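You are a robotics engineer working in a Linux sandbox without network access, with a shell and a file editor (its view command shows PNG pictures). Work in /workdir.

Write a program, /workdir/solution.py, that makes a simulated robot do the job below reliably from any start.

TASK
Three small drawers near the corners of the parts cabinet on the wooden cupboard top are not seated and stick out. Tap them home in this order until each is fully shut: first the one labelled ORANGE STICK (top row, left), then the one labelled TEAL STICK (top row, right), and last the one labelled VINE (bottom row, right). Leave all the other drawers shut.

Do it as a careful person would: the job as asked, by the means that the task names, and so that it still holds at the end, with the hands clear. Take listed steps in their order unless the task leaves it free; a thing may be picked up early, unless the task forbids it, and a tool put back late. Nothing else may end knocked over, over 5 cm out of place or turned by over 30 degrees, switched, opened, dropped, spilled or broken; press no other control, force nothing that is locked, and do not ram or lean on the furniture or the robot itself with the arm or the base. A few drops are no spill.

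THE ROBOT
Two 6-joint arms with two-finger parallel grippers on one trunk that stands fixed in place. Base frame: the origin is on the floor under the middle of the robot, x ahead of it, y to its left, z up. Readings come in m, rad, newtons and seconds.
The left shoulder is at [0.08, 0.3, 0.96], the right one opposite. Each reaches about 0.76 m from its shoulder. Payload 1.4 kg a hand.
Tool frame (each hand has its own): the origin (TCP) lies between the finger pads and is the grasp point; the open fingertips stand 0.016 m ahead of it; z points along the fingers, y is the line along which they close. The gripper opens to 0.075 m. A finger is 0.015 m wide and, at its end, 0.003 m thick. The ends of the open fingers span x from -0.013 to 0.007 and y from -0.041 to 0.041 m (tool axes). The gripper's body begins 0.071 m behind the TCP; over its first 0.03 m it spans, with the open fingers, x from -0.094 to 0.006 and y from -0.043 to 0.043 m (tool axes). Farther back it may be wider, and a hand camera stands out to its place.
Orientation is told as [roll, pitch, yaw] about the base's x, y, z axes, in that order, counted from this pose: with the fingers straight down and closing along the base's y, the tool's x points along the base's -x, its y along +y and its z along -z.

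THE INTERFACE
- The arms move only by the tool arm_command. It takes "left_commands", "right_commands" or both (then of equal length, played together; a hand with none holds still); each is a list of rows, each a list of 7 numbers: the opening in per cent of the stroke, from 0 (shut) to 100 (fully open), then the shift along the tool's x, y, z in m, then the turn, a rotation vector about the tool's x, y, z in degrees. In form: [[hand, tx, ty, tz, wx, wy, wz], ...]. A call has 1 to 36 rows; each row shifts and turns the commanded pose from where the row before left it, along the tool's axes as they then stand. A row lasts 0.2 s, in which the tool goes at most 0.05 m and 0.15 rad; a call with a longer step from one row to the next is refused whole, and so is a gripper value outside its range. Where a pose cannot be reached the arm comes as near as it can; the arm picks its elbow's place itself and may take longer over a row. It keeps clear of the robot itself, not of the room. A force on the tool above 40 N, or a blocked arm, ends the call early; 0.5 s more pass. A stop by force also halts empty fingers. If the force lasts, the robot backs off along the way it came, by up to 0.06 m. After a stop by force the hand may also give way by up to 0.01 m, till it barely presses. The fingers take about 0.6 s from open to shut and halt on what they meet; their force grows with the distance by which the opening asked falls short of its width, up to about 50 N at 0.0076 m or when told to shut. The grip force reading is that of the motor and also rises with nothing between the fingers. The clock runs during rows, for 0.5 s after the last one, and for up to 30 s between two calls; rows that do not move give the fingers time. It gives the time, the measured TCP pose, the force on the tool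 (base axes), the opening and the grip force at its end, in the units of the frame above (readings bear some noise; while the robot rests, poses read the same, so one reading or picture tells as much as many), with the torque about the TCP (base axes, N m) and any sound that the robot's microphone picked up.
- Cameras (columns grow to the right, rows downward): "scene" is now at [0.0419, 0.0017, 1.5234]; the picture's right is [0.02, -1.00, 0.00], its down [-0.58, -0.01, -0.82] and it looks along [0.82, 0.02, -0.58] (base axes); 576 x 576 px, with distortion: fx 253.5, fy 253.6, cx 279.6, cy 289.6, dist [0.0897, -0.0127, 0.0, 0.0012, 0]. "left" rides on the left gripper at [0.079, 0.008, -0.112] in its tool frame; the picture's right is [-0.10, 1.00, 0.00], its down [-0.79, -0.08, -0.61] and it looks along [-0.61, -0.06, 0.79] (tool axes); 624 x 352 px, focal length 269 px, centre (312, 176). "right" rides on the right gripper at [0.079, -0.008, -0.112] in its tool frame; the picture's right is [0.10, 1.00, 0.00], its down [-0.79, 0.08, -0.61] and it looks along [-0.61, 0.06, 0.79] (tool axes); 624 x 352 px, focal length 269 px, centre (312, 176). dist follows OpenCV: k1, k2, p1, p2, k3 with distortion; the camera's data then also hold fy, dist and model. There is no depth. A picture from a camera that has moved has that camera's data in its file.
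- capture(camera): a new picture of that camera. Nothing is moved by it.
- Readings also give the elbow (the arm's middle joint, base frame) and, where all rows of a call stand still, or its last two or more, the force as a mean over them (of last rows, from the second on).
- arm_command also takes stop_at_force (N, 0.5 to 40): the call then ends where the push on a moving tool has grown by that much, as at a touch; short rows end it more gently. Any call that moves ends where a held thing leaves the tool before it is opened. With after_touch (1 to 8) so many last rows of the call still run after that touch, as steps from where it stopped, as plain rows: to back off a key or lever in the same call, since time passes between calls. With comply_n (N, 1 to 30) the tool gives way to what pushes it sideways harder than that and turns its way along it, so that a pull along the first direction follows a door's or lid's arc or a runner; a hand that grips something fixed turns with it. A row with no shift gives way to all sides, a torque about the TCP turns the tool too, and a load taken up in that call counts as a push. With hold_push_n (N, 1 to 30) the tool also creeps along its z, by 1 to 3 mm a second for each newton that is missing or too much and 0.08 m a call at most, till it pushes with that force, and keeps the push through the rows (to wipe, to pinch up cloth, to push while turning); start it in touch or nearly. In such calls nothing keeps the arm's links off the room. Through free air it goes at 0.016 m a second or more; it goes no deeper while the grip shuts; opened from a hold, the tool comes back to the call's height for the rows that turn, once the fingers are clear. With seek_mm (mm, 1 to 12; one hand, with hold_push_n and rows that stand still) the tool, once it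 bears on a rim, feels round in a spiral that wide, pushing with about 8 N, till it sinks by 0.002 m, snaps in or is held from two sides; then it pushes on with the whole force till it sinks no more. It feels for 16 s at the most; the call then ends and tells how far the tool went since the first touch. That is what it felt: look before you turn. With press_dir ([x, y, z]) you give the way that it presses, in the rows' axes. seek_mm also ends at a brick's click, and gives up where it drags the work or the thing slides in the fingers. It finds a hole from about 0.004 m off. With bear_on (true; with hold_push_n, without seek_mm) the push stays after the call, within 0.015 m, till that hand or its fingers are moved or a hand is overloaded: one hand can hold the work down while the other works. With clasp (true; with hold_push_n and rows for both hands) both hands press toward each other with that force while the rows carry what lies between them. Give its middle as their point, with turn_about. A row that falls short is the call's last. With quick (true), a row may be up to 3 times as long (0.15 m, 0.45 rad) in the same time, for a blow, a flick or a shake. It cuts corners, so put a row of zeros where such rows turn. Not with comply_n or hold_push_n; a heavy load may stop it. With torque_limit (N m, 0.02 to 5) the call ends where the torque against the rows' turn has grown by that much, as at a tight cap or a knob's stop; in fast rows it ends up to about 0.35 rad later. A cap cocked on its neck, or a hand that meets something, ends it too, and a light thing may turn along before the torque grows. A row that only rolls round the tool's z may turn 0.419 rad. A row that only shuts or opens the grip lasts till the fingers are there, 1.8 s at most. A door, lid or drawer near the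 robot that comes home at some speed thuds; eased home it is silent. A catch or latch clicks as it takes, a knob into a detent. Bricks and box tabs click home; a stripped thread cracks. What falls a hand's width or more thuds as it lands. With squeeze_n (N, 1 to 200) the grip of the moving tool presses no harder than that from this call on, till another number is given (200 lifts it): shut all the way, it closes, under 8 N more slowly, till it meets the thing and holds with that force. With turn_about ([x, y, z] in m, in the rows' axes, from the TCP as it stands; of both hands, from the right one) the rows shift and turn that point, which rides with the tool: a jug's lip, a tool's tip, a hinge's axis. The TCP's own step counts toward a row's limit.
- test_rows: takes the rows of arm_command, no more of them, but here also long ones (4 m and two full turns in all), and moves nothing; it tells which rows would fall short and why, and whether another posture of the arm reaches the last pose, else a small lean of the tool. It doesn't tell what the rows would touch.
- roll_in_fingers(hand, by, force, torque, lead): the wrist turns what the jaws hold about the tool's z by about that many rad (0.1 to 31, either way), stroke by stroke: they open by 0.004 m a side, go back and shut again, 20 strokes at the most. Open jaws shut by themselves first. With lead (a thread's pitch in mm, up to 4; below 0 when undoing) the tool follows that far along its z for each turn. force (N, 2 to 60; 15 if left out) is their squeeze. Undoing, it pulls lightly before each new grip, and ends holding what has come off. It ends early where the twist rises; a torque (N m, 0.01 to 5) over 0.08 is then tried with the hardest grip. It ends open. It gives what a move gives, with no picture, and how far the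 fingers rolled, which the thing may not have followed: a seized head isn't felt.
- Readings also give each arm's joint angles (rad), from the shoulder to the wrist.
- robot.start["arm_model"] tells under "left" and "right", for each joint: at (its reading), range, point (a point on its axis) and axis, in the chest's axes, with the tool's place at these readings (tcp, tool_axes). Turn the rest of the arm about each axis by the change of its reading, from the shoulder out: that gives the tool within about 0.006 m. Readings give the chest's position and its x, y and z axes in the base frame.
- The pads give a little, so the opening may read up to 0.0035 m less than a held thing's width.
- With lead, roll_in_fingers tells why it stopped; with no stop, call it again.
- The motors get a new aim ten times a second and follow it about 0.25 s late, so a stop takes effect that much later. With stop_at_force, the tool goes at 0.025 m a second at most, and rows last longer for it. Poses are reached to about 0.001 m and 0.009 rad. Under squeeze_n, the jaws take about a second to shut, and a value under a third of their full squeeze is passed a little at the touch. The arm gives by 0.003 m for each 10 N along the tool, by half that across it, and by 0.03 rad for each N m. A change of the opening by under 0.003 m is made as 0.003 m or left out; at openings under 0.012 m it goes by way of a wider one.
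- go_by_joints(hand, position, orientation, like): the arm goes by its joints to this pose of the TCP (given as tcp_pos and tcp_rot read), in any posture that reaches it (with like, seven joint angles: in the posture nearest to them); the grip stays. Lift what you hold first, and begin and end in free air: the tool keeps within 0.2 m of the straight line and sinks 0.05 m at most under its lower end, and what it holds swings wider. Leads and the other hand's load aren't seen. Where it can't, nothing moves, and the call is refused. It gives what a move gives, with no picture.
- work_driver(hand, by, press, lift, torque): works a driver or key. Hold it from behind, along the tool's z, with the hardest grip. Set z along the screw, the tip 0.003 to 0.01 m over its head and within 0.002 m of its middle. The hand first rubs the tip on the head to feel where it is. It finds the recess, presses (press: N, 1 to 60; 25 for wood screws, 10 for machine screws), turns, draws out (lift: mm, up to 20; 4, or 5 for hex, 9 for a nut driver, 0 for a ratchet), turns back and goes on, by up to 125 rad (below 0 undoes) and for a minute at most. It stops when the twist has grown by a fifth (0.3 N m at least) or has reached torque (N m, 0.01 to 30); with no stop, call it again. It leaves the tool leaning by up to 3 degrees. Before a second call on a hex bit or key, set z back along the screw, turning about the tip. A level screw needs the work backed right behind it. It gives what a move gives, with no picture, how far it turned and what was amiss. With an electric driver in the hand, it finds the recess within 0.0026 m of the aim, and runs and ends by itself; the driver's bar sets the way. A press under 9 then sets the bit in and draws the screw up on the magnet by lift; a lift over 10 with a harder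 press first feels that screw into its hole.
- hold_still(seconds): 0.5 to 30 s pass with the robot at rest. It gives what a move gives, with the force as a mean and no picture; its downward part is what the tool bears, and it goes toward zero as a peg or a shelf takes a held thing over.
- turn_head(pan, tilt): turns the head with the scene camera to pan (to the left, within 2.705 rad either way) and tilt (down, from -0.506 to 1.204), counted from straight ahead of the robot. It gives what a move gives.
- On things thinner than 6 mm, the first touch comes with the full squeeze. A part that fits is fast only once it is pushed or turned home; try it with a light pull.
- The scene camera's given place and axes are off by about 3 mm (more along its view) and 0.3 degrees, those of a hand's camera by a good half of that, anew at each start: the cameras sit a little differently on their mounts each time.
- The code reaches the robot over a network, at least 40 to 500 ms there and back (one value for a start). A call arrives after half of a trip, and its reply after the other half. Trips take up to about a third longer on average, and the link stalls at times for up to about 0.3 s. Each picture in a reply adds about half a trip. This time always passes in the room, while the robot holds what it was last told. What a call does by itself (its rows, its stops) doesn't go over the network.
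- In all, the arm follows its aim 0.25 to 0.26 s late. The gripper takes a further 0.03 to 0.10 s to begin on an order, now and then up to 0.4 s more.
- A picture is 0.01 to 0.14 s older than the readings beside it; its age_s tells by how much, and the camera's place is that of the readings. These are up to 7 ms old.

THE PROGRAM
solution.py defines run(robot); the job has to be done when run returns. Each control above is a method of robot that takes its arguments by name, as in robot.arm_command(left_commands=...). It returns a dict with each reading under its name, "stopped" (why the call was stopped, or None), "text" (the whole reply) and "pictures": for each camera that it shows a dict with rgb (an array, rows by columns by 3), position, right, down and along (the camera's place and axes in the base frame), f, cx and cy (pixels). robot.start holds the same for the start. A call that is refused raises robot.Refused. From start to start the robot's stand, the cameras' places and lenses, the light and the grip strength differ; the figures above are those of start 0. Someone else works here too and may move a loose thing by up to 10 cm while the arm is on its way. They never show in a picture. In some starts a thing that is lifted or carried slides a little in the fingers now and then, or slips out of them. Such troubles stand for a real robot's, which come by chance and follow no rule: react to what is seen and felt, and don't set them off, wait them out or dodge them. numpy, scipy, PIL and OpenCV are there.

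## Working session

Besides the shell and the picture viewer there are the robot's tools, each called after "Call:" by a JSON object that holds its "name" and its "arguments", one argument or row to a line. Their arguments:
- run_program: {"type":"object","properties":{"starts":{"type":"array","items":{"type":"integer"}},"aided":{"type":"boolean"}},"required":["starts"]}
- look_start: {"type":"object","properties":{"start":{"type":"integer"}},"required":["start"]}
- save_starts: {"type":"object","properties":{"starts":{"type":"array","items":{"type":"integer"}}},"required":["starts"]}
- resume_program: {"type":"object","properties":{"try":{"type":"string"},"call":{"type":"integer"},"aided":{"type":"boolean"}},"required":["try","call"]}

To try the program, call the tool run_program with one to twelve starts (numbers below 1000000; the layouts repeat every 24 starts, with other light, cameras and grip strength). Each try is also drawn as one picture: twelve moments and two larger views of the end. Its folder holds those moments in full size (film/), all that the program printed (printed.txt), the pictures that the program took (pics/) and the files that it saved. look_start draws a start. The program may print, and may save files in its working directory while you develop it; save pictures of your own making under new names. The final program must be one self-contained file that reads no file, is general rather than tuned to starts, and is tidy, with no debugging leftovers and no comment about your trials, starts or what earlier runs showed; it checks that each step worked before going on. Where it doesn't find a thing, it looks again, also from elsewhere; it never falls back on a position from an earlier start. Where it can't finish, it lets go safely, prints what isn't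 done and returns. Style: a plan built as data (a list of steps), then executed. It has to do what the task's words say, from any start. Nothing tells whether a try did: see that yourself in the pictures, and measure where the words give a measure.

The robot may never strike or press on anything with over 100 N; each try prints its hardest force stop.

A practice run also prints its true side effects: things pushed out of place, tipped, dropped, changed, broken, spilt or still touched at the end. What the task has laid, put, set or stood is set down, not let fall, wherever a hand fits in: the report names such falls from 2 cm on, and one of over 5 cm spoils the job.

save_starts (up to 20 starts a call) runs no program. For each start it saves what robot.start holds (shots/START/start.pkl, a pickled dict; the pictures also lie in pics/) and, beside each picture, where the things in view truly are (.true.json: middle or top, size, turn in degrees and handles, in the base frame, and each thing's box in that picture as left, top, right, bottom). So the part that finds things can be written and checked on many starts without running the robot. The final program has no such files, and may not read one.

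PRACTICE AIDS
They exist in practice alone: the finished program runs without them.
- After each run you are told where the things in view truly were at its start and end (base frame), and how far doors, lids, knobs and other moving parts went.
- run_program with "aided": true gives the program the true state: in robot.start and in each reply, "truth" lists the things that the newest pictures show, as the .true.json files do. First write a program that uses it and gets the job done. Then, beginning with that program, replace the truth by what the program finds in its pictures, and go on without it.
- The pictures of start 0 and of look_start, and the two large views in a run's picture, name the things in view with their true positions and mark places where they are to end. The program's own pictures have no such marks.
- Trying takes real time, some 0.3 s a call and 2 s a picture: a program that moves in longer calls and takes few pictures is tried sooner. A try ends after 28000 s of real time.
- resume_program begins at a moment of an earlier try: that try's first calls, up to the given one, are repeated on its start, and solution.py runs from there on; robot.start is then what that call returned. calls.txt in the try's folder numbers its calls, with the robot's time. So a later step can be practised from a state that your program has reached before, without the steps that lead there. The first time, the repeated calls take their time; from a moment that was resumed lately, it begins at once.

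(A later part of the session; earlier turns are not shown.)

Call:
{"name": "run_program", "arguments": {
  "starts": [101,202,303,404,505,606,707,808,909,1010,1111,1212]
}}

```text
start 101: the program ran to its end; ended at 88 s after 38 calls; force stops 0; side effects: none; picture: runs/010_start101/film.png
truly, at the start (base frame, m): orange stick drawer middle [0.666, 0.191, 1.224], slid to 0.06 (shut 0.0, open 0.15); teal stick drawer middle [0.666, -0.351, 1.224], slid to 0.06 (shut 0.0, open 0.15); vine drawer middle [0.666, -0.351, 0.927], slid to 0.06 (shut 0.0, open 0.15); toner drawer middle [0.533, 0.22, 0.755], slid to 0.0 (shut 0.0, open 0.27); tape drawer middle [0.533, -0.38, 0.755], slid to 0.0 (shut 0.0, open 0.27); ink cartridge middle [0.52, -0.56, 0.923], turned -90.0 degrees; charcoal stick middle [0.715, -0.346, 0.901], turned -91.0 degrees; dip pens drawer middle [0.726, 0.372, 0.927], slid to 0.0 (shut 0.0, open 0.15); stumps drawer middle [0.726, 0.191, 0.927], slid to 0.0 (shut 0.0, open 0.15); wedges drawer middle [0.726, -0.17, 0.927], slid to 0.0 (shut 0.0, open 0.15); charcoal stick middle [0.747, -0.346, 0.901], turned -91.0 degrees; teal drawer middle [0.726, -0.351, 1.026], slid to 0.0 (shut 0.0, open 0.15); red drawer middle [0.726, 0.372, 1.026], slid to 0.0 (shut 0.0, open 0.15)
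truly, at the end (base frame, m): orange stick drawer middle [0.726, 0.191, 1.224], slid to -0.0 (shut 0.0, open 0.15); teal stick drawer middle [0.726, -0.351, 1.224], slid to -0.0 (shut 0.0, open 0.15); vine drawer middle [0.726, -0.351, 0.927], slid to -0.0 (shut 0.0, open 0.15); toner drawer middle [0.533, 0.22, 0.755], slid to 0.0 (shut 0.0, open 0.27); tape drawer middle [0.533, -0.38, 0.755], slid to 0.0 (shut 0.0, open 0.27); ink cartridge middle [0.52, -0.56, 0.923], turned -90.0 degrees; teal drawer middle [0.726, -0.351, 1.026], slid to 0.0 (shut 0.0, open 0.15); red drawer middle [0.726, 0.372, 1.026], slid to 0.0 (shut 0.0, open 0.15); dip pens drawer middle [0.726, 0.372, 0.927], slid to 0.0 (shut 0.0, open 0.15); orange drawer middle [0.726, 0.191, 1.026], slid to 0.0 (shut 0.0, open 0.15); stumps drawer middle [0.726, 0.191, 0.927], slid to 0.0 (shut 0.0, open 0.15); green drawer middle [0.726, -0.17, 1.026], slid to 0.0 (shut 0.0, open 0.15); pink drawer middle [0.726, -0.351, 1.125], slid to -0.0 (shut 0.0, open 0.15)
truly, parts that move: orange stick drawer slides from 0 (shut) to 150 (open) mm: 60 at the start, -0 to 60 on the way, -0 at the end; teal stick drawer slides from 0 (shut) to 150 (open) mm: 60 at the start, -0 to 60 on the way, -0 at the end; vine drawer slides from 0 (shut) to 150 (open) mm: 60 at the start, -0 to 60 on the way, -0 at the end; toner drawer slides from 0 (shut) to 270 (open) mm: 0 at the start, 0 to 0 on the way, 0 at the end; tape drawer slides from 0 (shut) to 270 (open) mm: 0 at the start, 0 to 0 on the way, 0 at the end; dip pens drawer slides from 0 (shut) to 150 (open) mm: 0 at the start, 0 to 0 on the way, 0 at the end; stumps drawer slides from 0 (shut) to 150 (open) mm: 0 at the start, 0 to 0 on the way, 0 at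 the end; wedges drawer slides from 0 (shut) to 150 (open) mm: 0 at the start, 0 to 0 on the way, 0 at the end
sup288 out{(0, 1): 51, (0, 4): 51, (3, 4): 51}
sup89 sup126 sup90 label0.82/0.49 off[5.2 2.4 1.4] sup93 closer[-1.8 -3.4  0.1] TAP20 tip[ 2.8 -4.   0.4] thud sup138 proud-0.2
sup91 sup108 sup71 label0.88/0.47 off[-0.5  3.4  3.6] sup86 closer[ 2.8  1.7 -1.8] TAP20 tip[ 4.6 -1.4 -0.6] thud sup110 proud-0.1
sup104 sup131 sup80 label0.89/0.46 off[-0.6 10.4  4.4] sup99 closer[ 2.3 -7.1 -2.8] TAP20 tip[ 1.5  3.4 -0.6] thud sup130 proud0.1
sup369 out{}
All three drawers are home.

start 202: the program ran to its end; ended at 85 s after 38 calls; force stops 0; side effects: none; picture: runs/010_start202/film.png
truly, at the start (base frame, m): orange stick drawer middle [0.666, 0.241, 1.224], slid to 0.06 (shut 0.0, open 0.15); teal stick drawer middle [0.666, -0.301, 1.224], slid to 0.06 (shut 0.0, open 0.15); vine drawer middle [0.666, -0.301, 0.927], slid to 0.06 (shut 0.0, open 0.15); tape drawer middle [0.533, -0.33, 0.755], slid to 0.0 (shut 0.0, open 0.27); toner drawer middle [0.533, 0.27, 0.755], slid to 0.0 (shut 0.0, open 0.27); ink cartridge middle [0.52, -0.51, 0.923], turned -90.0 degrees; charcoal stick middle [0.715, -0.296, 0.901], turned -91.0 degrees; stumps drawer middle [0.726, 0.241, 0.927], slid to 0.0 (shut 0.0, open 0.15); dip pens drawer middle [0.726, 0.422, 0.927], slid to 0.0 (shut 0.0, open 0.15); charcoal stick middle [0.747, -0.296, 0.901], turned -91.0 degrees; teal drawer middle [0.726, -0.301, 1.026], slid to 0.0 (shut 0.0, open 0.15); orange drawer middle [0.726, 0.241, 1.026], slid to 0.0 (shut 0.0, open 0.15)
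truly, at the end (base frame, m): orange stick drawer middle [0.726, 0.241, 1.224], slid to -0.0 (shut 0.0, open 0.15); teal stick drawer middle [0.726, -0.301, 1.224], slid to -0.0 (shut 0.0, open 0.15); vine drawer middle [0.726, -0.301, 0.927], slid to -0.0 (shut 0.0, open 0.15); ink cartridge middle [0.52, -0.51, 0.923], turned -90.0 degrees; toner drawer middle [0.533, 0.27, 0.755], slid to 0.0 (shut 0.0, open 0.27); tape drawer middle [0.533, -0.33, 0.755], slid to 0.0 (shut 0.0, open 0.27); teal drawer middle [0.726, -0.301, 1.026], slid to 0.0 (shut 0.0, open 0.15); orange drawer middle [0.726, 0.241, 1.026], slid to 0.0 (shut 0.0, open 0.15); stumps drawer middle [0.726, 0.241, 0.927], slid to 0.0 (shut 0.0, open 0.15); red drawer middle [0.726, 0.422, 1.026], slid to 0.0 (shut 0.0, open 0.15); pink drawer middle [0.726, -0.301, 1.125], slid to -0.0 (shut 0.0, open 0.15); dip pens drawer middle [0.726, 0.422, 0.927], slid to 0.0 (shut 0.0, open 0.15)
truly, parts that move: orange stick drawer slides from 0 (shut) to 150 (open) mm: 60 at the start, -0 to 60 on the way, -0 at the end; teal stick drawer slides from 0 (shut) to 150 (open) mm: 60 at the start, -0 to 60 on the way, -0 at the end; vine drawer slides from 0 (shut) to 150 (open) mm: 60 at the start, -0 to 60 on the way, -0 at the end; tape drawer slides from 0 (shut) to 270 (open) mm: 0 at the start, 0 to 0 on the way, 0 at the end; toner drawer slides from 0 (shut) to 270 (open) mm: 0 at the start, 0 to 0 on the way, 0 at the end; stumps drawer slides from 0 (shut) to 150 (open) mm: 0 at the start, 0 to 0 on the way, 0 at the end; dip pens drawer slides from 0 (shut) to 150 (open) mm: 0 at the start, 0 to 0 on the way, 0 at the end; teal drawer slides from 0 (shut) to 150 (open) mm: 0 at the start, 0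 to 0 on the way, 0 at the end
sup317 out{(0, 1): 52, (0, 4): 52, (3, 4): 52}
sup86 sup122 sup83 label0.86/0.49 off[-8.7  9.5 15.4] sup93 closer[ 0.8 -6.5 -4.5] TAP20 tip[ 2.1 -3.6  1.3]  sup125 proud-0.0
sup85 sup102 sup69 label0.44/0.89 off[ 2.2 -2.3 -0.6] sup79 closer[-0.   2.2  0.1] TAP20 tip[-3.2 -1.8 -3.6]  sup106 proud0.0
sup95 sup123 sup75 label0.45/0.89 off[ 3.8 -5.2 -1.1] sup90 closer[-2.4  5.1 -0.3] TAP20 tip[-1.5 -0.8 -3.3] thud sup133 proud0.2
sup386 out{}
All three drawers are home.

start 303: the program ran to its end; ended at 93 s after 38 calls; force stops 0; side effects: none; picture: runs/010_start303/film.png
truly, at the start (base frame, m): orange stick drawer middle [0.666, 0.191, 1.224], slid to 0.06 (shut 0.0, open 0.15); teal stick drawer middle [0.666, -0.351, 1.224], slid to 0.06 (shut 0.0, open 0.15); vine drawer middle [0.666, -0.351, 0.927], slid to 0.06 (shut 0.0, open 0.15); toner drawer middle [0.533, 0.22, 0.755], slid to 0.0 (shut 0.0, open 0.27); tape drawer middle [0.533, -0.38, 0.755], slid to 0.0 (shut 0.0, open 0.27); ink cartridge middle [0.52, -0.56, 0.923], turned -90.0 degrees; charcoal stick middle [0.715, -0.346, 0.901], turned -91.0 degrees; dip pens drawer middle [0.726, 0.372, 0.927], slid to 0.0 (shut 0.0, open 0.15); stumps drawer middle [0.726, 0.191, 0.927], slid to 0.0 (shut 0.0, open 0.15); wedges drawer middle [0.726, -0.17, 0.927], slid to 0.0 (shut 0.0, open 0.15); charcoal stick middle [0.747, -0.346, 0.901], turned -91.0 degrees; red drawer middle [0.726, 0.372, 1.026], slid to 0.0 (shut 0.0, open 0.15); teal drawer middle [0.726, -0.351, 1.026], slid to 0.0 (shut 0.0, open 0.15)
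truly, at the end (base frame, m): orange stick drawer middle [0.726, 0.191, 1.224], slid to -0.0 (shut 0.0, open 0.15); teal stick drawer middle [0.726, -0.351, 1.224], slid to -0.0 (shut 0.0, open 0.15); vine drawer middle [0.726, -0.351, 0.927], slid to -0.0 (shut 0.0, open 0.15); toner drawer middle [0.533, 0.22, 0.755], slid to 0.0 (shut 0.0, open 0.27); tape drawer middle [0.533, -0.38, 0.755], slid to 0.0 (shut 0.0, open 0.27); ink cartridge middle [0.52, -0.56, 0.923], turned -90.0 degrees; teal drawer middle [0.726, -0.351, 1.026], slid to 0.0 (shut 0.0, open 0.15); red drawer middle [0.726, 0.372, 1.026], slid to 0.0 (shut 0.0, open 0.15); dip pens drawer middle [0.726, 0.372, 0.927], slid to 0.0 (shut 0.0, open 0.15); orange drawer middle [0.726, 0.191, 1.026], slid to 0.0 (shut 0.0, open 0.15); stumps drawer middle [0.726, 0.191, 0.927], slid to 0.0 (shut 0.0, open 0.15); green drawer middle [0.726, -0.17, 1.026], slid to 0.0 (shut 0.0, open 0.15); pink drawer middle [0.726, -0.351, 1.125], slid to -0.0 (shut 0.0, open 0.15)
truly, parts that move: orange stick drawer slides from 0 (shut) to 150 (open) mm: 60 at the start, -0 to 60 on the way, -0 at the end; teal stick drawer slides from 0 (shut) to 150 (open) mm: 60 at the start, -0 to 60 on the way, -0 at the end; vine drawer slides from 0 (shut) to 150 (open) mm: 60 at the start, -0 to 60 on the way, -0 at the end; toner drawer slides from 0 (shut) to 270 (open) mm: 0 at the start, 0 to 0 on the way, 0 at the end; tape drawer slides from 0 (shut) to 270 (open) mm: 0 at the start, 0 to 0 on the way, 0 at the end; dip pens drawer slides from 0 (shut) to 150 (open) mm: 0 at the start, 0 to 0 on the way, 0 at the end; stumps drawer slides from 0 (shut) to 150 (open) mm: 0 at the start, 0 to 0 on the way, 0 at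 the end; wedges drawer slides from 0 (shut) to 150 (open) mm: 0 at the start, 0 to 0 on the way, 0 at the end
sup304 out{(0, 1): 53, (0, 4): 53, (3, 4): 52}
sup85 sup124 sup89 label0.82/0.45 off[ -9.3 -10.8  29.6] sup102 closer[ 2.6  0.9 -2.2] TAP20 tip[-2.2  0.8 -3.2] thud sup133 proud0.0
sup87 sup99 sup68 label0.47/0.87 off[ 7.3 -4.2 -9.5] sup84 closer[-0.6  3.8  1.1] TAP20 tip[ 3.9 -2.  -5.8] thud sup102 proud0.3
sup95 sup123 sup77 label0.46/0.87 off[ 0.4  1.  -9.4] sup96 closer[ 4.4 -4.2  0.3] TAP20 tip[-0.1 -0.6 -4.4] thud sup126 proud0.2
sup372 out{}
All three drawers are home.

start 404: the program ran to its end; ended at 95 s after 38 calls; force stops 0; side effects: none; picture: runs/010_start404/film.png
truly, at the start (base frame, m): orange stick drawer middle [0.666, 0.241, 1.224], slid to 0.06 (shut 0.0, open 0.15); teal stick drawer middle [0.666, -0.301, 1.224], slid to 0.06 (shut 0.0, open 0.15); vine drawer middle [0.666, -0.301, 0.927], slid to 0.06 (shut 0.0, open 0.15); toner drawer middle [0.533, 0.27, 0.755], slid to 0.0 (shut 0.0, open 0.27); tape drawer middle [0.533, -0.33, 0.755], slid to 0.0 (shut 0.0, open 0.27); ink cartridge middle [0.52, -0.51, 0.923], turned -90.0 degrees; charcoal stick middle [0.715, -0.296, 0.901], turned -91.0 degrees; stumps drawer middle [0.726, 0.241, 0.927], slid to 0.0 (shut 0.0, open 0.15); dip pens drawer middle [0.726, 0.422, 0.927], slid to 0.0 (shut 0.0, open 0.15); charcoal stick middle [0.747, -0.296, 0.901], turned -91.0 degrees; teal drawer middle [0.726, -0.301, 1.026], slid to 0.0 (shut 0.0, open 0.15); orange drawer middle [0.726, 0.241, 1.026], slid to 0.0 (shut 0.0, open 0.15)
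truly, at the end (base frame, m): orange stick drawer middle [0.726, 0.241, 1.224], slid to -0.0 (shut 0.0, open 0.15); teal stick drawer middle [0.726, -0.301, 1.224], slid to -0.0 (shut 0.0, open 0.15); vine drawer middle [0.726, -0.301, 0.927], slid to -0.0 (shut 0.0, open 0.15); ink cartridge middle [0.52, -0.51, 0.923], turned -90.0 degrees; toner drawer middle [0.533, 0.27, 0.755], slid to 0.0 (shut 0.0, open 0.27); tape drawer middle [0.533, -0.33, 0.755], slid to 0.0 (shut 0.0, open 0.27); teal drawer middle [0.726, -0.301, 1.026], slid to 0.0 (shut 0.0, open 0.15); orange drawer middle [0.726, 0.241, 1.026], slid to 0.0 (shut 0.0, open 0.15); stumps drawer middle [0.726, 0.241, 0.927], slid to 0.0 (shut 0.0, open 0.15); pink drawer middle [0.726, -0.301, 1.125], slid to -0.0 (shut 0.0, open 0.15); red drawer middle [0.726, 0.422, 1.026], slid to 0.0 (shut 0.0, open 0.15); dip pens drawer middle [0.726, 0.422, 0.927], slid to 0.0 (shut 0.0, open 0.15)
truly, parts that move: orange stick drawer slides from 0 (shut) to 150 (open) mm: 60 at the start, -0 to 60 on the way, -0 at the end; teal stick drawer slides from 0 (shut) to 150 (open) mm: 60 at the start, -0 to 60 on the way, -0 at the end; vine drawer slides from 0 (shut) to 150 (open) mm: 60 at the start, -0 to 60 on the way, -0 at the end; toner drawer slides from 0 (shut) to 270 (open) mm: 0 at the start, 0 to 0 on the way, 0 at the end; tape drawer slides from 0 (shut) to 270 (open) mm: 0 at the start, 0 to 0 on the way, 0 at the end; stumps drawer slides from 0 (shut) to 150 (open) mm: 0 at the start, 0 to 0 on the way, 0 at the end; dip pens drawer slides from 0 (shut) to 150 (open) mm: 0 at the start, 0 to 0 on the way, 0 at the end; teal drawer slides from 0 (shut) to 150 (open) mm: 0 at the start, 0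 to 0 on the way, 0 at the end
sup302 out{(0, 1): 54, (0, 4): 53, (3, 4): 51}
sup99 sup130 sup87 label0.82/0.46 off[-9.2  5.3 18.1] sup99 closer[ 2.1 -9.3 -5.9] TAP20 tip[-1.3 -1.5  0.6] thud sup137 proud-0.1
sup85 sup104 sup73 label0.43/0.89 off[  6.1  12.4 -11.2] sup94 closer[ 3.7 -1.4  0.6] TAP20 tip[ 3.8 -2.8 -4. ] thud sup112 proud0.1
sup101 sup131 sup76 label0.41/0.91 off[  0.8  17.8 -10.7] sup99 closer[ 6.2 -8.1 -2.1] TAP20 tip[ 3.2  1.1 -3.3] thud sup134 proud-0.0
sup374 out{}
All three drawers are home.

start 505: the program ran to its end; ended at 98 s after 38 calls; force stops 0; side effects: none; picture: runs/010_start505/film.png
truly, at the start (base frame, m): orange stick drawer middle [0.666, 0.241, 1.224], slid to 0.06 (shut 0.0, open 0.15); teal stick drawer middle [0.666, -0.301, 1.224], slid to 0.06 (shut 0.0, open 0.15); vine drawer middle [0.666, -0.301, 0.927], slid to 0.06 (shut 0.0, open 0.15); tape drawer middle [0.533, -0.33, 0.755], slid to 0.0 (shut 0.0, open 0.27); toner drawer middle [0.533, 0.27, 0.755], slid to 0.0 (shut 0.0, open 0.27); ink cartridge middle [0.52, -0.51, 0.923], turned -90.0 degrees; charcoal stick middle [0.715, -0.296, 0.901], turned -91.0 degrees; stumps drawer middle [0.726, 0.241, 0.927], slid to 0.0 (shut 0.0, open 0.15); dip pens drawer middle [0.726, 0.422, 0.927], slid to 0.0 (shut 0.0, open 0.15); charcoal stick middle [0.747, -0.296, 0.901], turned -91.0 degrees; teal drawer middle [0.726, -0.301, 1.026], slid to 0.0 (shut 0.0, open 0.15); orange drawer middle [0.726, 0.241, 1.026], slid to 0.0 (shut 0.0, open 0.15)
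truly, at the end (base frame, m): orange stick drawer middle [0.726, 0.241, 1.224], slid to -0.0 (shut 0.0, open 0.15); teal stick drawer middle [0.726, -0.301, 1.224], slid to -0.0 (shut 0.0, open 0.15); vine drawer middle [0.726, -0.301, 0.927], slid to -0.0 (shut 0.0, open 0.15); ink cartridge middle [0.52, -0.51, 0.923], turned -90.0 degrees; tape drawer middle [0.533, -0.33, 0.755], slid to 0.0 (shut 0.0, open 0.27); toner drawer middle [0.533, 0.27, 0.755], slid to 0.0 (shut 0.0, open 0.27); teal drawer middle [0.726, -0.301, 1.026], slid to 0.0 (shut 0.0, open 0.15); orange drawer middle [0.726, 0.241, 1.026], slid to 0.0 (shut 0.0, open 0.15); stumps drawer middle [0.726, 0.241, 0.927], slid to 0.0 (shut 0.0, open 0.15); pink drawer middle [0.726, -0.301, 1.125], slid to -0.0 (shut 0.0, open 0.15); red drawer middle [0.726, 0.422, 1.026], slid to 0.0 (shut 0.0, open 0.15)
truly, parts that move: orange stick drawer slides from 0 (shut) to 150 (open) mm: 60 at the start, -0 to 60 on the way, -0 at the end; teal stick drawer slides from 0 (shut) to 150 (open) mm: 60 at the start, -0 to 60 on the way, -0 at the end; vine drawer slides from 0 (shut) to 150 (open) mm: 60 at the start, -0 to 60 on the way, -0 at the end; tape drawer slides from 0 (shut) to 270 (open) mm: 0 at the start, 0 to 0 on the way, 0 at the end; toner drawer slides from 0 (shut) to 270 (open) mm: 0 at the start, 0 to 0 on the way, 0 at the end; stumps drawer slides from 0 (shut) to 150 (open) mm: 0 at the start, 0 to 0 on the way, 0 at the end; dip pens drawer slides from 0 (shut) to 150 (open) mm: 0 at the start, 0 to 0 on the way, 0 at the end; teal drawer slides from 0 (shut) to 150 (open) mm: 0 at the start, 0 to 0 on the way, 0 at the end
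sup314 out{(0, 1): 52, (0, 4): 52, (3, 4): 52}
sup80 sup119 sup88 label0.36/0.82 off[  6.4  16.2 -16.4] sup94 closer[-3.8 -9.5  2.5] TAP20 tip[ 4.9 -7.6 -3. ]  sup133 proud-0.1
sup89 sup104 sup68 label0.90/0.46 off[ 0.9 -1.1  2.1] sup81 closer[0.3 1.3 0.4] TAP20 tip[-1.3 -2.1 -4.5] thud sup110 proud-0.3
sup101 sup130 sup81 label0.92/0.45 off[ 3.2 -4.2  1.5] sup94 closer[-2.4  6.  -0.1] TAP20 tip[-2.   1.3 -3. ] thud sup138 proud-0.1
sup390 out{}
All three drawers are home.

start 606: the program ran to its end; ended at 86 s after 38 calls; force stops 0; side effects: none; picture: runs/010_start606/film.png
truly, at the start (base frame, m): orange stick drawer middle [0.666, 0.291, 1.224], slid to 0.06 (shut 0.0, open 0.15); teal stick drawer middle [0.666, -0.251, 1.224], slid to 0.06 (shut 0.0, open 0.15); vine drawer middle [0.666, -0.251, 0.927], slid to 0.06 (shut 0.0, open 0.15); tape drawer middle [0.533, -0.28, 0.755], slid to 0.0 (shut 0.0, open 0.27); toner drawer middle [0.533, 0.32, 0.755], slid to 0.0 (shut 0.0, open 0.27); ink cartridge middle [0.52, -0.46, 0.923], turned -90.0 degrees; charcoal stick middle [0.715, -0.246, 0.901], turned -91.0 degrees; stumps drawer middle [0.726, 0.291, 0.927], slid to 0.0 (shut 0.0, open 0.15); vinyl drawer middle [0.726, -0.432, 0.927], slid to 0.0 (shut 0.0, open 0.15); orange drawer middle [0.726, 0.291, 1.026], slid to 0.0 (shut 0.0, open 0.15); charcoal stick middle [0.747, -0.246, 0.901], turned -91.0 degrees; teal drawer middle [0.726, -0.251, 1.026], slid to 0.0 (shut 0.0, open 0.15)
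truly, at the end (base frame, m): orange stick drawer middle [0.726, 0.291, 1.224], slid to -0.0 (shut 0.0, open 0.15); teal stick drawer middle [0.726, -0.251, 1.224], slid to -0.0 (shut 0.0, open 0.15); vine drawer middle [0.726, -0.251, 0.927], slid to -0.0 (shut 0.0, open 0.15); ink cartridge middle [0.52, -0.46, 0.923], turned -90.0 degrees; tape drawer middle [0.533, -0.28, 0.755], slid to 0.0 (shut 0.0, open 0.27); toner drawer middle [0.533, 0.32, 0.755], slid to 0.0 (shut 0.0, open 0.27); teal drawer middle [0.726, -0.251, 1.026], slid to 0.0 (shut 0.0, open 0.15); orange drawer middle [0.726, 0.291, 1.026], slid to 0.0 (shut 0.0, open 0.15); stumps drawer middle [0.726, 0.291, 0.927], slid to 0.0 (shut 0.0, open 0.15); pink drawer middle [0.726, -0.251, 1.125], slid to -0.0 (shut 0.0, open 0.15); blue drawer middle [0.726, -0.432, 1.026], slid to 0.0 (shut 0.0, open 0.15); brown drawer middle [0.726, 0.291, 1.125], slid to -0.0 (shut 0.0, open 0.15)
truly, parts that move: orange stick drawer slides from 0 (shut) to 150 (open) mm: 60 at the start, -0 to 60 on the way, -0 at the end; teal stick drawer slides from 0 (shut) to 150 (open) mm: 60 at the start, -0 to 60 on the way, -0 at the end; vine drawer slides from 0 (shut) to 150 (open) mm: 60 at the start, -0 to 60 on the way, -0 at the end; tape drawer slides from 0 (shut) to 270 (open) mm: 0 at the start, 0 to 0 on the way, 0 at the end; toner drawer slides from 0 (shut) to 270 (open) mm: 0 at the start, 0 to 0 on the way, 0 at the end; stumps drawer slides from 0 (shut) to 150 (open) mm: 0 at the start, 0 to 0 on the way, 0 at the end; vinyl drawer slides from 0 (shut) to 150 (open) mm: 0 at the start, 0 to 0 on the way, 0 at the end; orange drawer slides from 0 (shut) to 150 (open) mm: 0 at the start, 0 to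 0 on the way, 0 at the end
sup308 out{(0, 1): 51, (0, 4): 52, (3, 4): 51}
sup92 sup130 sup91 label0.36/0.84 off[  6.8   5.4 -11. ] sup97 closer[-0.7 -5.6  1.5] TAP20 tip[ 2.  -3.7 -4.9]  sup137 proud-0.1
sup90 sup107 sup70 label0.89/0.47 off[-3.5  1.8  1.8] sup79 closer[-0.  -0.   1.5] TAP20 tip[-1.5 -4.2 -0.2] thud sup111 proud-0.1
sup105 sup133 sup82 label0.91/0.44 off[-3.3 -3.7  1.9] sup94 closer[-0.6  6.9  1.5] TAP20 tip[-0.6  1.2  0.9] thud sup141 proud0.2
sup386 out{}
All three drawers are home.

start 707: the program ran to its end; ended at 89 s after 38 calls; force stops 0; side effects: none; picture: runs/010_start707/film.png
truly, at the start (base frame, m): orange stick drawer middle [0.666, 0.191, 1.224], slid to 0.06 (shut 0.0, open 0.15); teal stick drawer middle [0.666, -0.351, 1.224], slid to 0.06 (shut 0.0, open 0.15); vine drawer middle [0.666, -0.351, 0.927], slid to 0.06 (shut 0.0, open 0.15); tape drawer middle [0.533, -0.38, 0.755], slid to 0.0 (shut 0.0, open 0.27); toner drawer middle [0.533, 0.22, 0.755], slid to 0.0 (shut 0.0, open 0.27); ink cartridge middle [0.52, -0.56, 0.923], turned -90.0 degrees; charcoal stick middle [0.715, -0.346, 0.901], turned -91.0 degrees; dip pens drawer middle [0.726, 0.372, 0.927], slid to 0.0 (shut 0.0, open 0.15); stumps drawer middle [0.726, 0.191, 0.927], slid to 0.0 (shut 0.0, open 0.15); wedges drawer middle [0.726, -0.17, 0.927], slid to 0.0 (shut 0.0, open 0.15); charcoal stick middle [0.747, -0.346, 0.901], turned -91.0 degrees; teal drawer middle [0.726, -0.351, 1.026], slid to 0.0 (shut 0.0, open 0.15)
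truly, at the end (base frame, m): orange stick drawer middle [0.726, 0.191, 1.224], slid to -0.0 (shut 0.0, open 0.15); teal stick drawer middle [0.726, -0.351, 1.224], slid to -0.0 (shut 0.0, open 0.15); vine drawer middle [0.726, -0.351, 0.927], slid to -0.0 (shut 0.0, open 0.15); tape drawer middle [0.533, -0.38, 0.755], slid to 0.0 (shut 0.0, open 0.27); ink cartridge middle [0.52, -0.56, 0.923], turned -90.0 degrees; toner drawer middle [0.533, 0.22, 0.755], slid to 0.0 (shut 0.0, open 0.27); teal drawer middle [0.726, -0.351, 1.026], slid to 0.0 (shut 0.0, open 0.15); red drawer middle [0.726, 0.372, 1.026], slid to 0.0 (shut 0.0, open 0.15); dip pens drawer middle [0.726, 0.372, 0.927], slid to 0.0 (shut 0.0, open 0.15); green drawer middle [0.726, -0.17, 1.026], slid to 0.0 (shut 0.0, open 0.15); orange drawer middle [0.726, 0.191, 1.026], slid to 0.0 (shut 0.0, open 0.15); pink drawer middle [0.726, -0.351, 1.125], slid to -0.0 (shut 0.0, open 0.15); wedges drawer middle [0.726, -0.17, 0.927], slid to 0.0 (shut 0.0, open 0.15)
truly, parts that move: orange stick drawer slides from 0 (shut) to 150 (open) mm: 60 at the start, -0 to 60 on the way, -0 at the end; teal stick drawer slides from 0 (shut) to 150 (open) mm: 60 at the start, -0 to 60 on the way, -0 at the end; vine drawer slides from 0 (shut) to 150 (open) mm: 60 at the start, -0 to 60 on the way, -0 at the end; tape drawer slides from 0 (shut) to 270 (open) mm: 0 at the start, 0 to 0 on the way, 0 at the end; toner drawer slides from 0 (shut) to 270 (open) mm: 0 at the start, 0 to 0 on the way, 0 at the end; dip pens drawer slides from 0 (shut) to 150 (open) mm: 0 at the start, 0 to 0 on the way, 0 at the end; stumps drawer slides from 0 (shut) to 150 (open) mm: 0 at the start, 0 to 0 on the way, 0 at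 the end; wedges drawer slides from 0 (shut) to 150 (open) mm: 0 at the start, 0 to 0 on the way, 0 at the end
sup300 out{(0, 1): 52, (0, 4): 53, (3, 4): 51}
sup89 sup124 sup93 label0.38/0.81 off[ 14.5  11.7 -29.4] sup95 closer[-1.4 -3.3  4.2] TAP20 tip[ 0.3 -8.2 -2.3] thud sup130 proud0.1
sup98 sup105 sup63 label0.92/0.47 off[-12.    0.9  25.9] sup86 closer[ 4.1  3.8 -2.2] TAP20 tip[ 2.4  0.6 -4.4] thud sup113 proud-0.2
sup107 sup134 sup84 label0.92/0.45 off[ 2.1  2.3 24.9] sup90 closer[-8.4 -0.5 -4.4] TAP20 tip[ 1.7  4.5 -3.9]  sup134 proud-0.0
sup381 out{}
All three drawers are home.

start 808: the program ran to its end; ended at 91 s after 38 calls; force stops 0; side effects: none; picture: runs/010_start808/film.png
truly, at the start (base frame, m): orange stick drawer middle [0.666, 0.241, 1.224], slid to 0.06 (shut 0.0, open 0.15); teal stick drawer middle [0.666, -0.301, 1.224], slid to 0.06 (shut 0.0, open 0.15); vine drawer middle [0.666, -0.301, 0.927], slid to 0.06 (shut 0.0, open 0.15); tape drawer middle [0.533, -0.33, 0.755], slid to 0.0 (shut 0.0, open 0.27); toner drawer middle [0.533, 0.27, 0.755], slid to 0.0 (shut 0.0, open 0.27); ink cartridge middle [0.52, -0.51, 0.923], turned -90.0 degrees; charcoal stick middle [0.715, -0.296, 0.901], turned -91.0 degrees; stumps drawer middle [0.726, 0.241, 0.927], slid to 0.0 (shut 0.0, open 0.15); dip pens drawer middle [0.726, 0.422, 0.927], slid to 0.0 (shut 0.0, open 0.15); charcoal stick middle [0.747, -0.296, 0.901], turned -91.0 degrees; teal drawer middle [0.726, -0.301, 1.026], slid to 0.0 (shut 0.0, open 0.15); orange drawer middle [0.726, 0.241, 1.026], slid to 0.0 (shut 0.0, open 0.15)
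truly, at the end (base frame, m): orange stick drawer middle [0.726, 0.241, 1.224], slid to -0.0 (shut 0.0, open 0.15); teal stick drawer middle [0.726, -0.301, 1.224], slid to -0.0 (shut 0.0, open 0.15); vine drawer middle [0.726, -0.301, 0.927], slid to -0.0 (shut 0.0, open 0.15); ink cartridge middle [0.52, -0.51, 0.923], turned -90.0 degrees; toner drawer middle [0.533, 0.27, 0.755], slid to 0.0 (shut 0.0, open 0.27); tape drawer middle [0.533, -0.33, 0.755], slid to 0.0 (shut 0.0, open 0.27); teal drawer middle [0.726, -0.301, 1.026], slid to 0.0 (shut 0.0, open 0.15); orange drawer middle [0.726, 0.241, 1.026], slid to 0.0 (shut 0.0, open 0.15); stumps drawer middle [0.726, 0.241, 0.927], slid to 0.0 (shut 0.0, open 0.15); pink drawer middle [0.726, -0.301, 1.125], slid to -0.0 (shut 0.0, open 0.15); red drawer middle [0.726, 0.422, 1.026], slid to 0.0 (shut 0.0, open 0.15); dip pens drawer middle [0.726, 0.422, 0.927], slid to 0.0 (shut 0.0, open 0.15)
truly, parts that move: orange stick drawer slides from 0 (shut) to 150 (open) mm: 60 at the start, -0 to 60 on the way, -0 at the end; teal stick drawer slides from 0 (shut) to 150 (open) mm: 60 at the start, -0 to 60 on the way, -0 at the end; vine drawer slides from 0 (shut) to 150 (open) mm: 60 at the start, -0 to 60 on the way, -0 at the end; tape drawer slides from 0 (shut) to 270 (open) mm: 0 at the start, 0 to 0 on the way, 0 at the end; toner drawer slides from 0 (shut) to 270 (open) mm: 0 at the start, 0 to 0 on the way, 0 at the end; stumps drawer slides from 0 (shut) to 150 (open) mm: 0 at the start, 0 to 0 on the way, 0 at the end; dip pens drawer slides from 0 (shut) to 150 (open) mm: 0 at the start, 0 to 0 on the way, 0 at the end; teal drawer slides from 0 (shut) to 150 (open) mm: 0 at the start, 0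 to 0 on the way, 0 at the end
sup301 out{(0, 1): 52, (0, 4): 52, (3, 4): 51}
sup76 sup119 sup89 label0.77/0.44 off[-1.1  2.1  6.8] sup90 closer[-1.1 -0.3  0.7] TAP20 tip[ 2.7 -4.8 -1.6]  sup130 proud0.2
sup88 sup103 sup68 label0.44/0.90 off[ 0.7 -5.5 -0.4] sup87 closer[-1.6  2.5  1.1] TAP20 tip[-1.2 -4.9 -2. ] thud sup115 proud-0.1
sup100 sup129 sup81 label0.41/0.91 off[ 1.8 -8.9 -1.1] sup94 closer[-3.2  8.7  2.5] TAP20 tip[-3.4  2.1 -1.6] thud sup140 proud0.0
sup377 out{}
All three drawers are home.

start 909: the program ran to its end; ended at 98 s after 38 calls; force stops 0; side effects: none; picture: runs/010_start909/film.png
truly, at the start (base frame, m): orange stick drawer middle [0.666, 0.191, 1.224], slid to 0.06 (shut 0.0, open 0.15); teal stick drawer middle [0.666, -0.351, 1.224], slid to 0.06 (shut 0.0, open 0.15); vine drawer middle [0.666, -0.351, 0.927], slid to 0.06 (shut 0.0, open 0.15); tape drawer middle [0.533, -0.38, 0.755], slid to 0.0 (shut 0.0, open 0.27); toner drawer middle [0.533, 0.22, 0.755], slid to 0.0 (shut 0.0, open 0.27); ink cartridge middle [0.52, -0.56, 0.923], turned -90.0 degrees; charcoal stick middle [0.715, -0.346, 0.901], turned -91.0 degrees; dip pens drawer middle [0.726, 0.372, 0.927], slid to 0.0 (shut 0.0, open 0.15); stumps drawer middle [0.726, 0.191, 0.927], slid to 0.0 (shut 0.0, open 0.15); wedges drawer middle [0.726, -0.17, 0.927], slid to 0.0 (shut 0.0, open 0.15); charcoal stick middle [0.747, -0.346, 0.901], turned -91.0 degrees; teal drawer middle [0.726, -0.351, 1.026], slid to 0.0 (shut 0.0, open 0.15); red drawer middle [0.726, 0.372, 1.026], slid to 0.0 (shut 0.0, open 0.15)
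truly, at the end (base frame, m): orange stick drawer middle [0.726, 0.191, 1.224], slid to -0.0 (shut 0.0, open 0.15); teal stick drawer middle [0.726, -0.351, 1.224], slid to -0.0 (shut 0.0, open 0.15); vine drawer middle [0.726, -0.351, 0.927], slid to -0.0 (shut 0.0, open 0.15); tape drawer middle [0.533, -0.38, 0.755], slid to 0.0 (shut 0.0, open 0.27); ink cartridge middle [0.52, -0.56, 0.923], turned -90.0 degrees; toner drawer middle [0.533, 0.22, 0.755], slid to 0.0 (shut 0.0, open 0.27); teal drawer middle [0.726, -0.351, 1.026], slid to 0.0 (shut 0.0, open 0.15); red drawer middle [0.726, 0.372, 1.026], slid to 0.0 (shut 0.0, open 0.15); dip pens drawer middle [0.726, 0.372, 0.927], slid to 0.0 (shut 0.0, open 0.15); orange drawer middle [0.726, 0.191, 1.026], slid to 0.0 (shut 0.0, open 0.15); green drawer middle [0.726, -0.17, 1.026], slid to 0.0 (shut 0.0, open 0.15); stumps drawer middle [0.726, 0.191, 0.927], slid to 0.0 (shut 0.0, open 0.15); pink drawer middle [0.726, -0.351, 1.125], slid to -0.0 (shut 0.0, open 0.15)
truly, parts that move: orange stick drawer slides from 0 (shut) to 150 (open) mm: 60 at the start, -0 to 60 on the way, -0 at the end; teal stick drawer slides from 0 (shut) to 150 (open) mm: 60 at the start, -0 to 60 on the way, -0 at the end; vine drawer slides from 0 (shut) to 150 (open) mm: 60 at the start, -0 to 60 on the way, -0 at the end; tape drawer slides from 0 (shut) to 270 (open) mm: 0 at the start, 0 to 0 on the way, 0 at the end; toner drawer slides from 0 (shut) to 270 (open) mm: 0 at the start, 0 to 0 on the way, 0 at the end; dip pens drawer slides from 0 (shut) to 150 (open) mm: 0 at the start, 0 to 0 on the way, 0 at the end; stumps drawer slides from 0 (shut) to 150 (open) mm: 0 at the start, 0 to 0 on the way, 0 at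 the end; wedges drawer slides from 0 (shut) to 150 (open) mm: 0 at the start, 0 to 0 on the way, 0 at the end
sup308 out{(0, 1): 53, (0, 4): 52, (3, 4): 50}
sup89 sup127 sup95 label0.35/0.83 off[ 13.7  -1.  -22.7] sup91 closer[-1.5 -1.   5.7] TAP20 tip[ 2.  -6.5 -4.3]  sup132 proud-0.2
sup86 sup103 sup63 label0.89/0.46 off[ -2.2 -11.2   6.4] sup82 closer[-0.1  6.3 -0.5] TAP20 tip[-1.2 -3.2 -3. ]  sup109 proud-0.2
sup100 sup126 sup78 label0.93/0.43 off[ 3.8 -9.4  5.4] sup94 closer[-4.7  2.3 -1. ] TAP20 tip[-0.9  3.4 -2. ] thud sup132 proud-0.1
sup383 out{}
All three drawers are home.

start 1010: the program ran to its end; ended at 95 s after 38 calls; force stops 0; side effects: none; picture: runs/010_start1010/film.png
truly, at the start (base frame, m): orange stick drawer middle [0.666, 0.191, 1.224], slid to 0.06 (shut 0.0, open 0.15); teal stick drawer middle [0.666, -0.351, 1.224], slid to 0.06 (shut 0.0, open 0.15); vine drawer middle [0.666, -0.351, 0.927], slid to 0.06 (shut 0.0, open 0.15); tape drawer middle [0.533, -0.38, 0.755], slid to 0.0 (shut 0.0, open 0.27); toner drawer middle [0.533, 0.22, 0.755], slid to 0.0 (shut 0.0, open 0.27); ink cartridge middle [0.52, -0.56, 0.923], turned -90.0 degrees; charcoal stick middle [0.715, -0.346, 0.901], turned -91.0 degrees; dip pens drawer middle [0.726, 0.372, 0.927], slid to 0.0 (shut 0.0, open 0.15); stumps drawer middle [0.726, 0.191, 0.927], slid to 0.0 (shut 0.0, open 0.15); wedges drawer middle [0.726, -0.17, 0.927], slid to 0.0 (shut 0.0, open 0.15); charcoal stick middle [0.747, -0.346, 0.901], turned -91.0 degrees; teal drawer middle [0.726, -0.351, 1.026], slid to 0.0 (shut 0.0, open 0.15); red drawer middle [0.726, 0.372, 1.026], slid to 0.0 (shut 0.0, open 0.15)
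truly, at the end (base frame, m): orange stick drawer middle [0.726, 0.191, 1.224], slid to -0.0 (shut 0.0, open 0.15); teal stick drawer middle [0.726, -0.351, 1.224], slid to -0.0 (shut 0.0, open 0.15); vine drawer middle [0.726, -0.351, 0.927], slid to -0.0 (shut 0.0, open 0.15); toner drawer middle [0.533, 0.22, 0.755], slid to 0.0 (shut 0.0, open 0.27); tape drawer middle [0.533, -0.38, 0.755], slid to 0.0 (shut 0.0, open 0.27); ink cartridge middle [0.52, -0.56, 0.923], turned -90.0 degrees; teal drawer middle [0.726, -0.351, 1.026], slid to 0.0 (shut 0.0, open 0.15); red drawer middle [0.726, 0.372, 1.026], slid to 0.0 (shut 0.0, open 0.15); dip pens drawer middle [0.726, 0.372, 0.927], slid to 0.0 (shut 0.0, open 0.15); orange drawer middle [0.726, 0.191, 1.026], slid to 0.0 (shut 0.0, open 0.15); stumps drawer middle [0.726, 0.191, 0.927], slid to 0.0 (shut 0.0, open 0.15); green drawer middle [0.726, -0.17, 1.026], slid to 0.0 (shut 0.0, open 0.15); pink drawer middle [0.726, -0.351, 1.125], slid to -0.0 (shut 0.0, open 0.15); wedges drawer middle [0.726, -0.17, 0.927], slid to 0.0 (shut 0.0, open 0.15)
truly, parts that move: orange stick drawer slides from 0 (shut) to 150 (open) mm: 60 at the start, -0 to 60 on the way, -0 at the end; teal stick drawer slides from 0 (shut) to 150 (open) mm: 60 at the start, -0 to 60 on the way, -0 at the end; vine drawer slides from 0 (shut) to 150 (open) mm: 60 at the start, -0 to 60 on the way, -0 at the end; tape drawer slides from 0 (shut) to 270 (open) mm: 0 at the start, 0 to 0 on the way, 0 at the end; toner drawer slides from 0 (shut) to 270 (open) mm: 0 at the start, 0 to 0 on the way, 0 at the end; dip pens drawer slides from 0 (shut) to 150 (open) mm: 0 at the start, 0 to 0 on the way, 0 at the end; stumps drawer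 slides from 0 (shut) to 150 (open) mm: 0 at the start, 0 to 0 on the way, 0 at the end; wedges drawer slides from 0 (shut) to 150 (open) mm: 0 at the start, 0 to 0 on the way, 0 at the end
sup291 out{(0, 1): 52, (0, 4): 51, (3, 4): 50}
sup92 sup125 sup87 label0.82/0.48 off[-10.8   0.3  23.6] sup93 closer[ 2.8 -3.1 -3.8] TAP20 tip[-0.9 -0.4  1.1] thud sup136 proud-0.1
sup90 sup98 sup57 label0.86/0.47 off[-12.1  -1.5  31.4] sup80 closer[ 4.5  6.8 -4.2] TAP20 tip[ 1.8  3.2 -4. ] thud sup106 proud0.1
sup105 sup132 sup86 label0.85/0.45 off[ 6.9  6.4 31. ] sup87 closer[-9.3 -4.1 -7.2] TAP20 tip[ 1.4  3.7 -3.7]  sup134 proud0.2
sup369 out{}
All three drawers are home.

start 1111: the program ran to its end; ended at 98 s after 38 calls; force stops 0; side effects: none; picture: runs/010_start1111/film.png
truly, at the start (base frame, m): orange stick drawer middle [0.666, 0.241, 1.224], slid to 0.06 (shut 0.0, open 0.15); teal stick drawer middle [0.666, -0.301, 1.224], slid to 0.06 (shut 0.0, open 0.15); vine drawer middle [0.666, -0.301, 0.927], slid to 0.06 (shut 0.0, open 0.15); tape drawer middle [0.533, -0.33, 0.755], slid to 0.0 (shut 0.0, open 0.27); toner drawer middle [0.533, 0.27, 0.755], slid to 0.0 (shut 0.0, open 0.27); ink cartridge middle [0.52, -0.51, 0.923], turned -90.0 degrees; charcoal stick middle [0.715, -0.296, 0.901], turned -91.0 degrees; stumps drawer middle [0.726, 0.241, 0.927], slid to 0.0 (shut 0.0, open 0.15); dip pens drawer middle [0.726, 0.422, 0.927], slid to 0.0 (shut 0.0, open 0.15); charcoal stick middle [0.747, -0.296, 0.901], turned -91.0 degrees; teal drawer middle [0.726, -0.301, 1.026], slid to 0.0 (shut 0.0, open 0.15); orange drawer middle [0.726, 0.241, 1.026], slid to 0.0 (shut 0.0, open 0.15)
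truly, at the end (base frame, m): orange stick drawer middle [0.726, 0.241, 1.224], slid to -0.0 (shut 0.0, open 0.15); teal stick drawer middle [0.726, -0.301, 1.224], slid to -0.0 (shut 0.0, open 0.15); vine drawer middle [0.726, -0.301, 0.927], slid to -0.0 (shut 0.0, open 0.15); ink cartridge middle [0.52, -0.51, 0.923], turned -90.0 degrees; tape drawer middle [0.533, -0.33, 0.755], slid to 0.0 (shut 0.0, open 0.27); toner drawer middle [0.533, 0.27, 0.755], slid to 0.0 (shut 0.0, open 0.27); teal drawer middle [0.726, -0.301, 1.026], slid to 0.0 (shut 0.0, open 0.15); orange drawer middle [0.726, 0.241, 1.026], slid to 0.0 (shut 0.0, open 0.15); pink drawer middle [0.726, -0.301, 1.125], slid to -0.0 (shut 0.0, open 0.15); stumps drawer middle [0.726, 0.241, 0.927], slid to 0.0 (shut 0.0, open 0.15); red drawer middle [0.726, 0.422, 1.026], slid to 0.0 (shut 0.0, open 0.15)
truly, parts that move: orange stick drawer slides from 0 (shut) to 150 (open) mm: 60 at the start, -0 to 60 on the way, -0 at the end; teal stick drawer slides from 0 (shut) to 150 (open) mm: 60 at the start, -0 to 60 on the way, -0 at the end; vine drawer slides from 0 (shut) to 150 (open) mm: 60 at the start, -0 to 60 on the way, -0 at the end; tape drawer slides from 0 (shut) to 270 (open) mm: 0 at the start, 0 to 0 on the way, 0 at the end; toner drawer slides from 0 (shut) to 270 (open) mm: 0 at the start, 0 to 0 on the way, 0 at the end; stumps drawer slides from 0 (shut) to 150 (open) mm: 0 at the start, 0 to 0 on the way, 0 at the end; dip pens drawer slides from 0 (shut) to 150 (open) mm: 0 at the start, 0 to 0 on the way, 0 at the end; teal drawer slides from 0 (shut) to 150 (open) mm: 0 at the start, 0 to 0 on the way, 0 at the end
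sup310 out{(0, 1): 53, (0, 4): 53, (3, 4): 51}
sup88 sup126 sup94 label0.37/0.77 off[ 15.3  15.5 -28.6] sup96 closer[ -3.2 -10.7   3.2] TAP20 tip[ 3.1 -6.9 -1. ] thud sup135 proud0.0
sup92 sup107 sup71 label0.42/0.91 off[  8.7  -6.6 -14.9] sup85 closer[-0.4  6.9  0.1] TAP20 tip[-1.7 -3.8 -5.2]  sup113 proud-0.1
sup105 sup132 sup83 label0.43/0.88 off[  2.6   3.8 -15.1] sup101 closer[ 2.3 -2.6  0.1] TAP20 tip[-1.8 -0.5 -3.1]  sup140 proud0.1
sup386 out{}
All three drawers are home.

start 1212: the program ran to its end; ended at 97 s after 38 calls; force stops 0; side effects: none; picture: runs/010_start1212/film.png
truly, at the start (base frame, m): orange stick drawer middle [0.666, 0.241, 1.224], slid to 0.06 (shut 0.0, open 0.15); teal stick drawer middle [0.666, -0.301, 1.224], slid to 0.06 (shut 0.0, open 0.15); vine drawer middle [0.666, -0.301, 0.927], slid to 0.06 (shut 0.0, open 0.15); tape drawer middle [0.533, -0.33, 0.755], slid to 0.0 (shut 0.0, open 0.27); toner drawer middle [0.533, 0.27, 0.755], slid to 0.0 (shut 0.0, open 0.27); ink cartridge middle [0.52, -0.51, 0.923], turned -90.0 degrees; charcoal stick middle [0.715, -0.296, 0.901], turned -91.0 degrees; stumps drawer middle [0.726, 0.241, 0.927], slid to 0.0 (shut 0.0, open 0.15); dip pens drawer middle [0.726, 0.422, 0.927], slid to 0.0 (shut 0.0, open 0.15); charcoal stick middle [0.747, -0.296, 0.901], turned -91.0 degrees; teal drawer middle [0.726, -0.301, 1.026], slid to 0.0 (shut 0.0, open 0.15); orange drawer middle [0.726, 0.241, 1.026], slid to 0.0 (shut 0.0, open 0.15)
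truly, at the end (base frame, m): orange stick drawer middle [0.726, 0.241, 1.224], slid to -0.0 (shut 0.0, open 0.15); teal stick drawer middle [0.726, -0.301, 1.224], slid to -0.0 (shut 0.0, open 0.15); vine drawer middle [0.726, -0.301, 0.927], slid to -0.0 (shut 0.0, open 0.15); ink cartridge middle [0.52, -0.51, 0.923], turned -90.0 degrees; toner drawer middle [0.533, 0.27, 0.755], slid to 0.0 (shut 0.0, open 0.27); tape drawer middle [0.533, -0.33, 0.755], slid to 0.0 (shut 0.0, open 0.27); teal drawer middle [0.726, -0.301, 1.026], slid to 0.0 (shut 0.0, open 0.15); orange drawer middle [0.726, 0.241, 1.026], slid to 0.0 (shut 0.0, open 0.15); stumps drawer middle [0.726, 0.241, 0.927], slid to 0.0 (shut 0.0, open 0.15); red drawer middle [0.726, 0.422, 1.026], slid to 0.0 (shut 0.0, open 0.15); pink drawer middle [0.726, -0.301, 1.125], slid to -0.0 (shut 0.0, open 0.15); dip pens drawer middle [0.726, 0.422, 0.927], slid to 0.0 (shut 0.0, open 0.15)
truly, parts that move: orange stick drawer slides from 0 (shut) to 150 (open) mm: 60 at the start, -0 to 60 on the way, -0 at the end; teal stick drawer slides from 0 (shut) to 150 (open) mm: 60 at the start, -0 to 60 on the way, -0 at the end; vine drawer slides from 0 (shut) to 150 (open) mm: 60 at the start, -0 to 60 on the way, -0 at the end; tape drawer slides from 0 (shut) to 270 (open) mm: 0 at the start, 0 to 0 on the way, 0 at the end; toner drawer slides from 0 (shut) to 270 (open) mm: 0 at the start, 0 to 0 on the way, 0 at the end; stumps drawer slides from 0 (shut) to 150 (open) mm: 0 at the start, 0 to 0 on the way, 0 at the end; dip pens drawer slides from 0 (shut) to 150 (open) mm: 0 at the start, 0 to 0 on the way, 0 at the end; teal drawer slides from 0 (shut) to 150 (open) mm: 0 at the start, 0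 to 0 on the way, 0 at the end
sup298 out{(0, 1): 52, (0, 4): 53, (3, 4): 50}
sup82 sup125 sup95 label0.81/0.48 off[-3.1 -4.3  4.6] sup97 closer[-0.3  2.8  2.7] TAP20 tip[ 1.1 -2.2 -0. ] thud sup128 proud-0.0
sup48 sup94 sup62 label0.89/0.49 off[-7.4  1.3  7.3] sup82 closer[ 4.   0.9 -1.3] TAP20 tip[ 2.7 -0.9 -0.6]  sup104 proud-0.2
sup98 sup125 sup76 label0.92/0.53 off[-3.6  5.   7.3] sup97 closer[-2.  -3.3 -1.6] TAP20 tip[-0.2  4.3  0.2]  sup131 proud-0.1
sup374 out{}
All three drawers are home.
```

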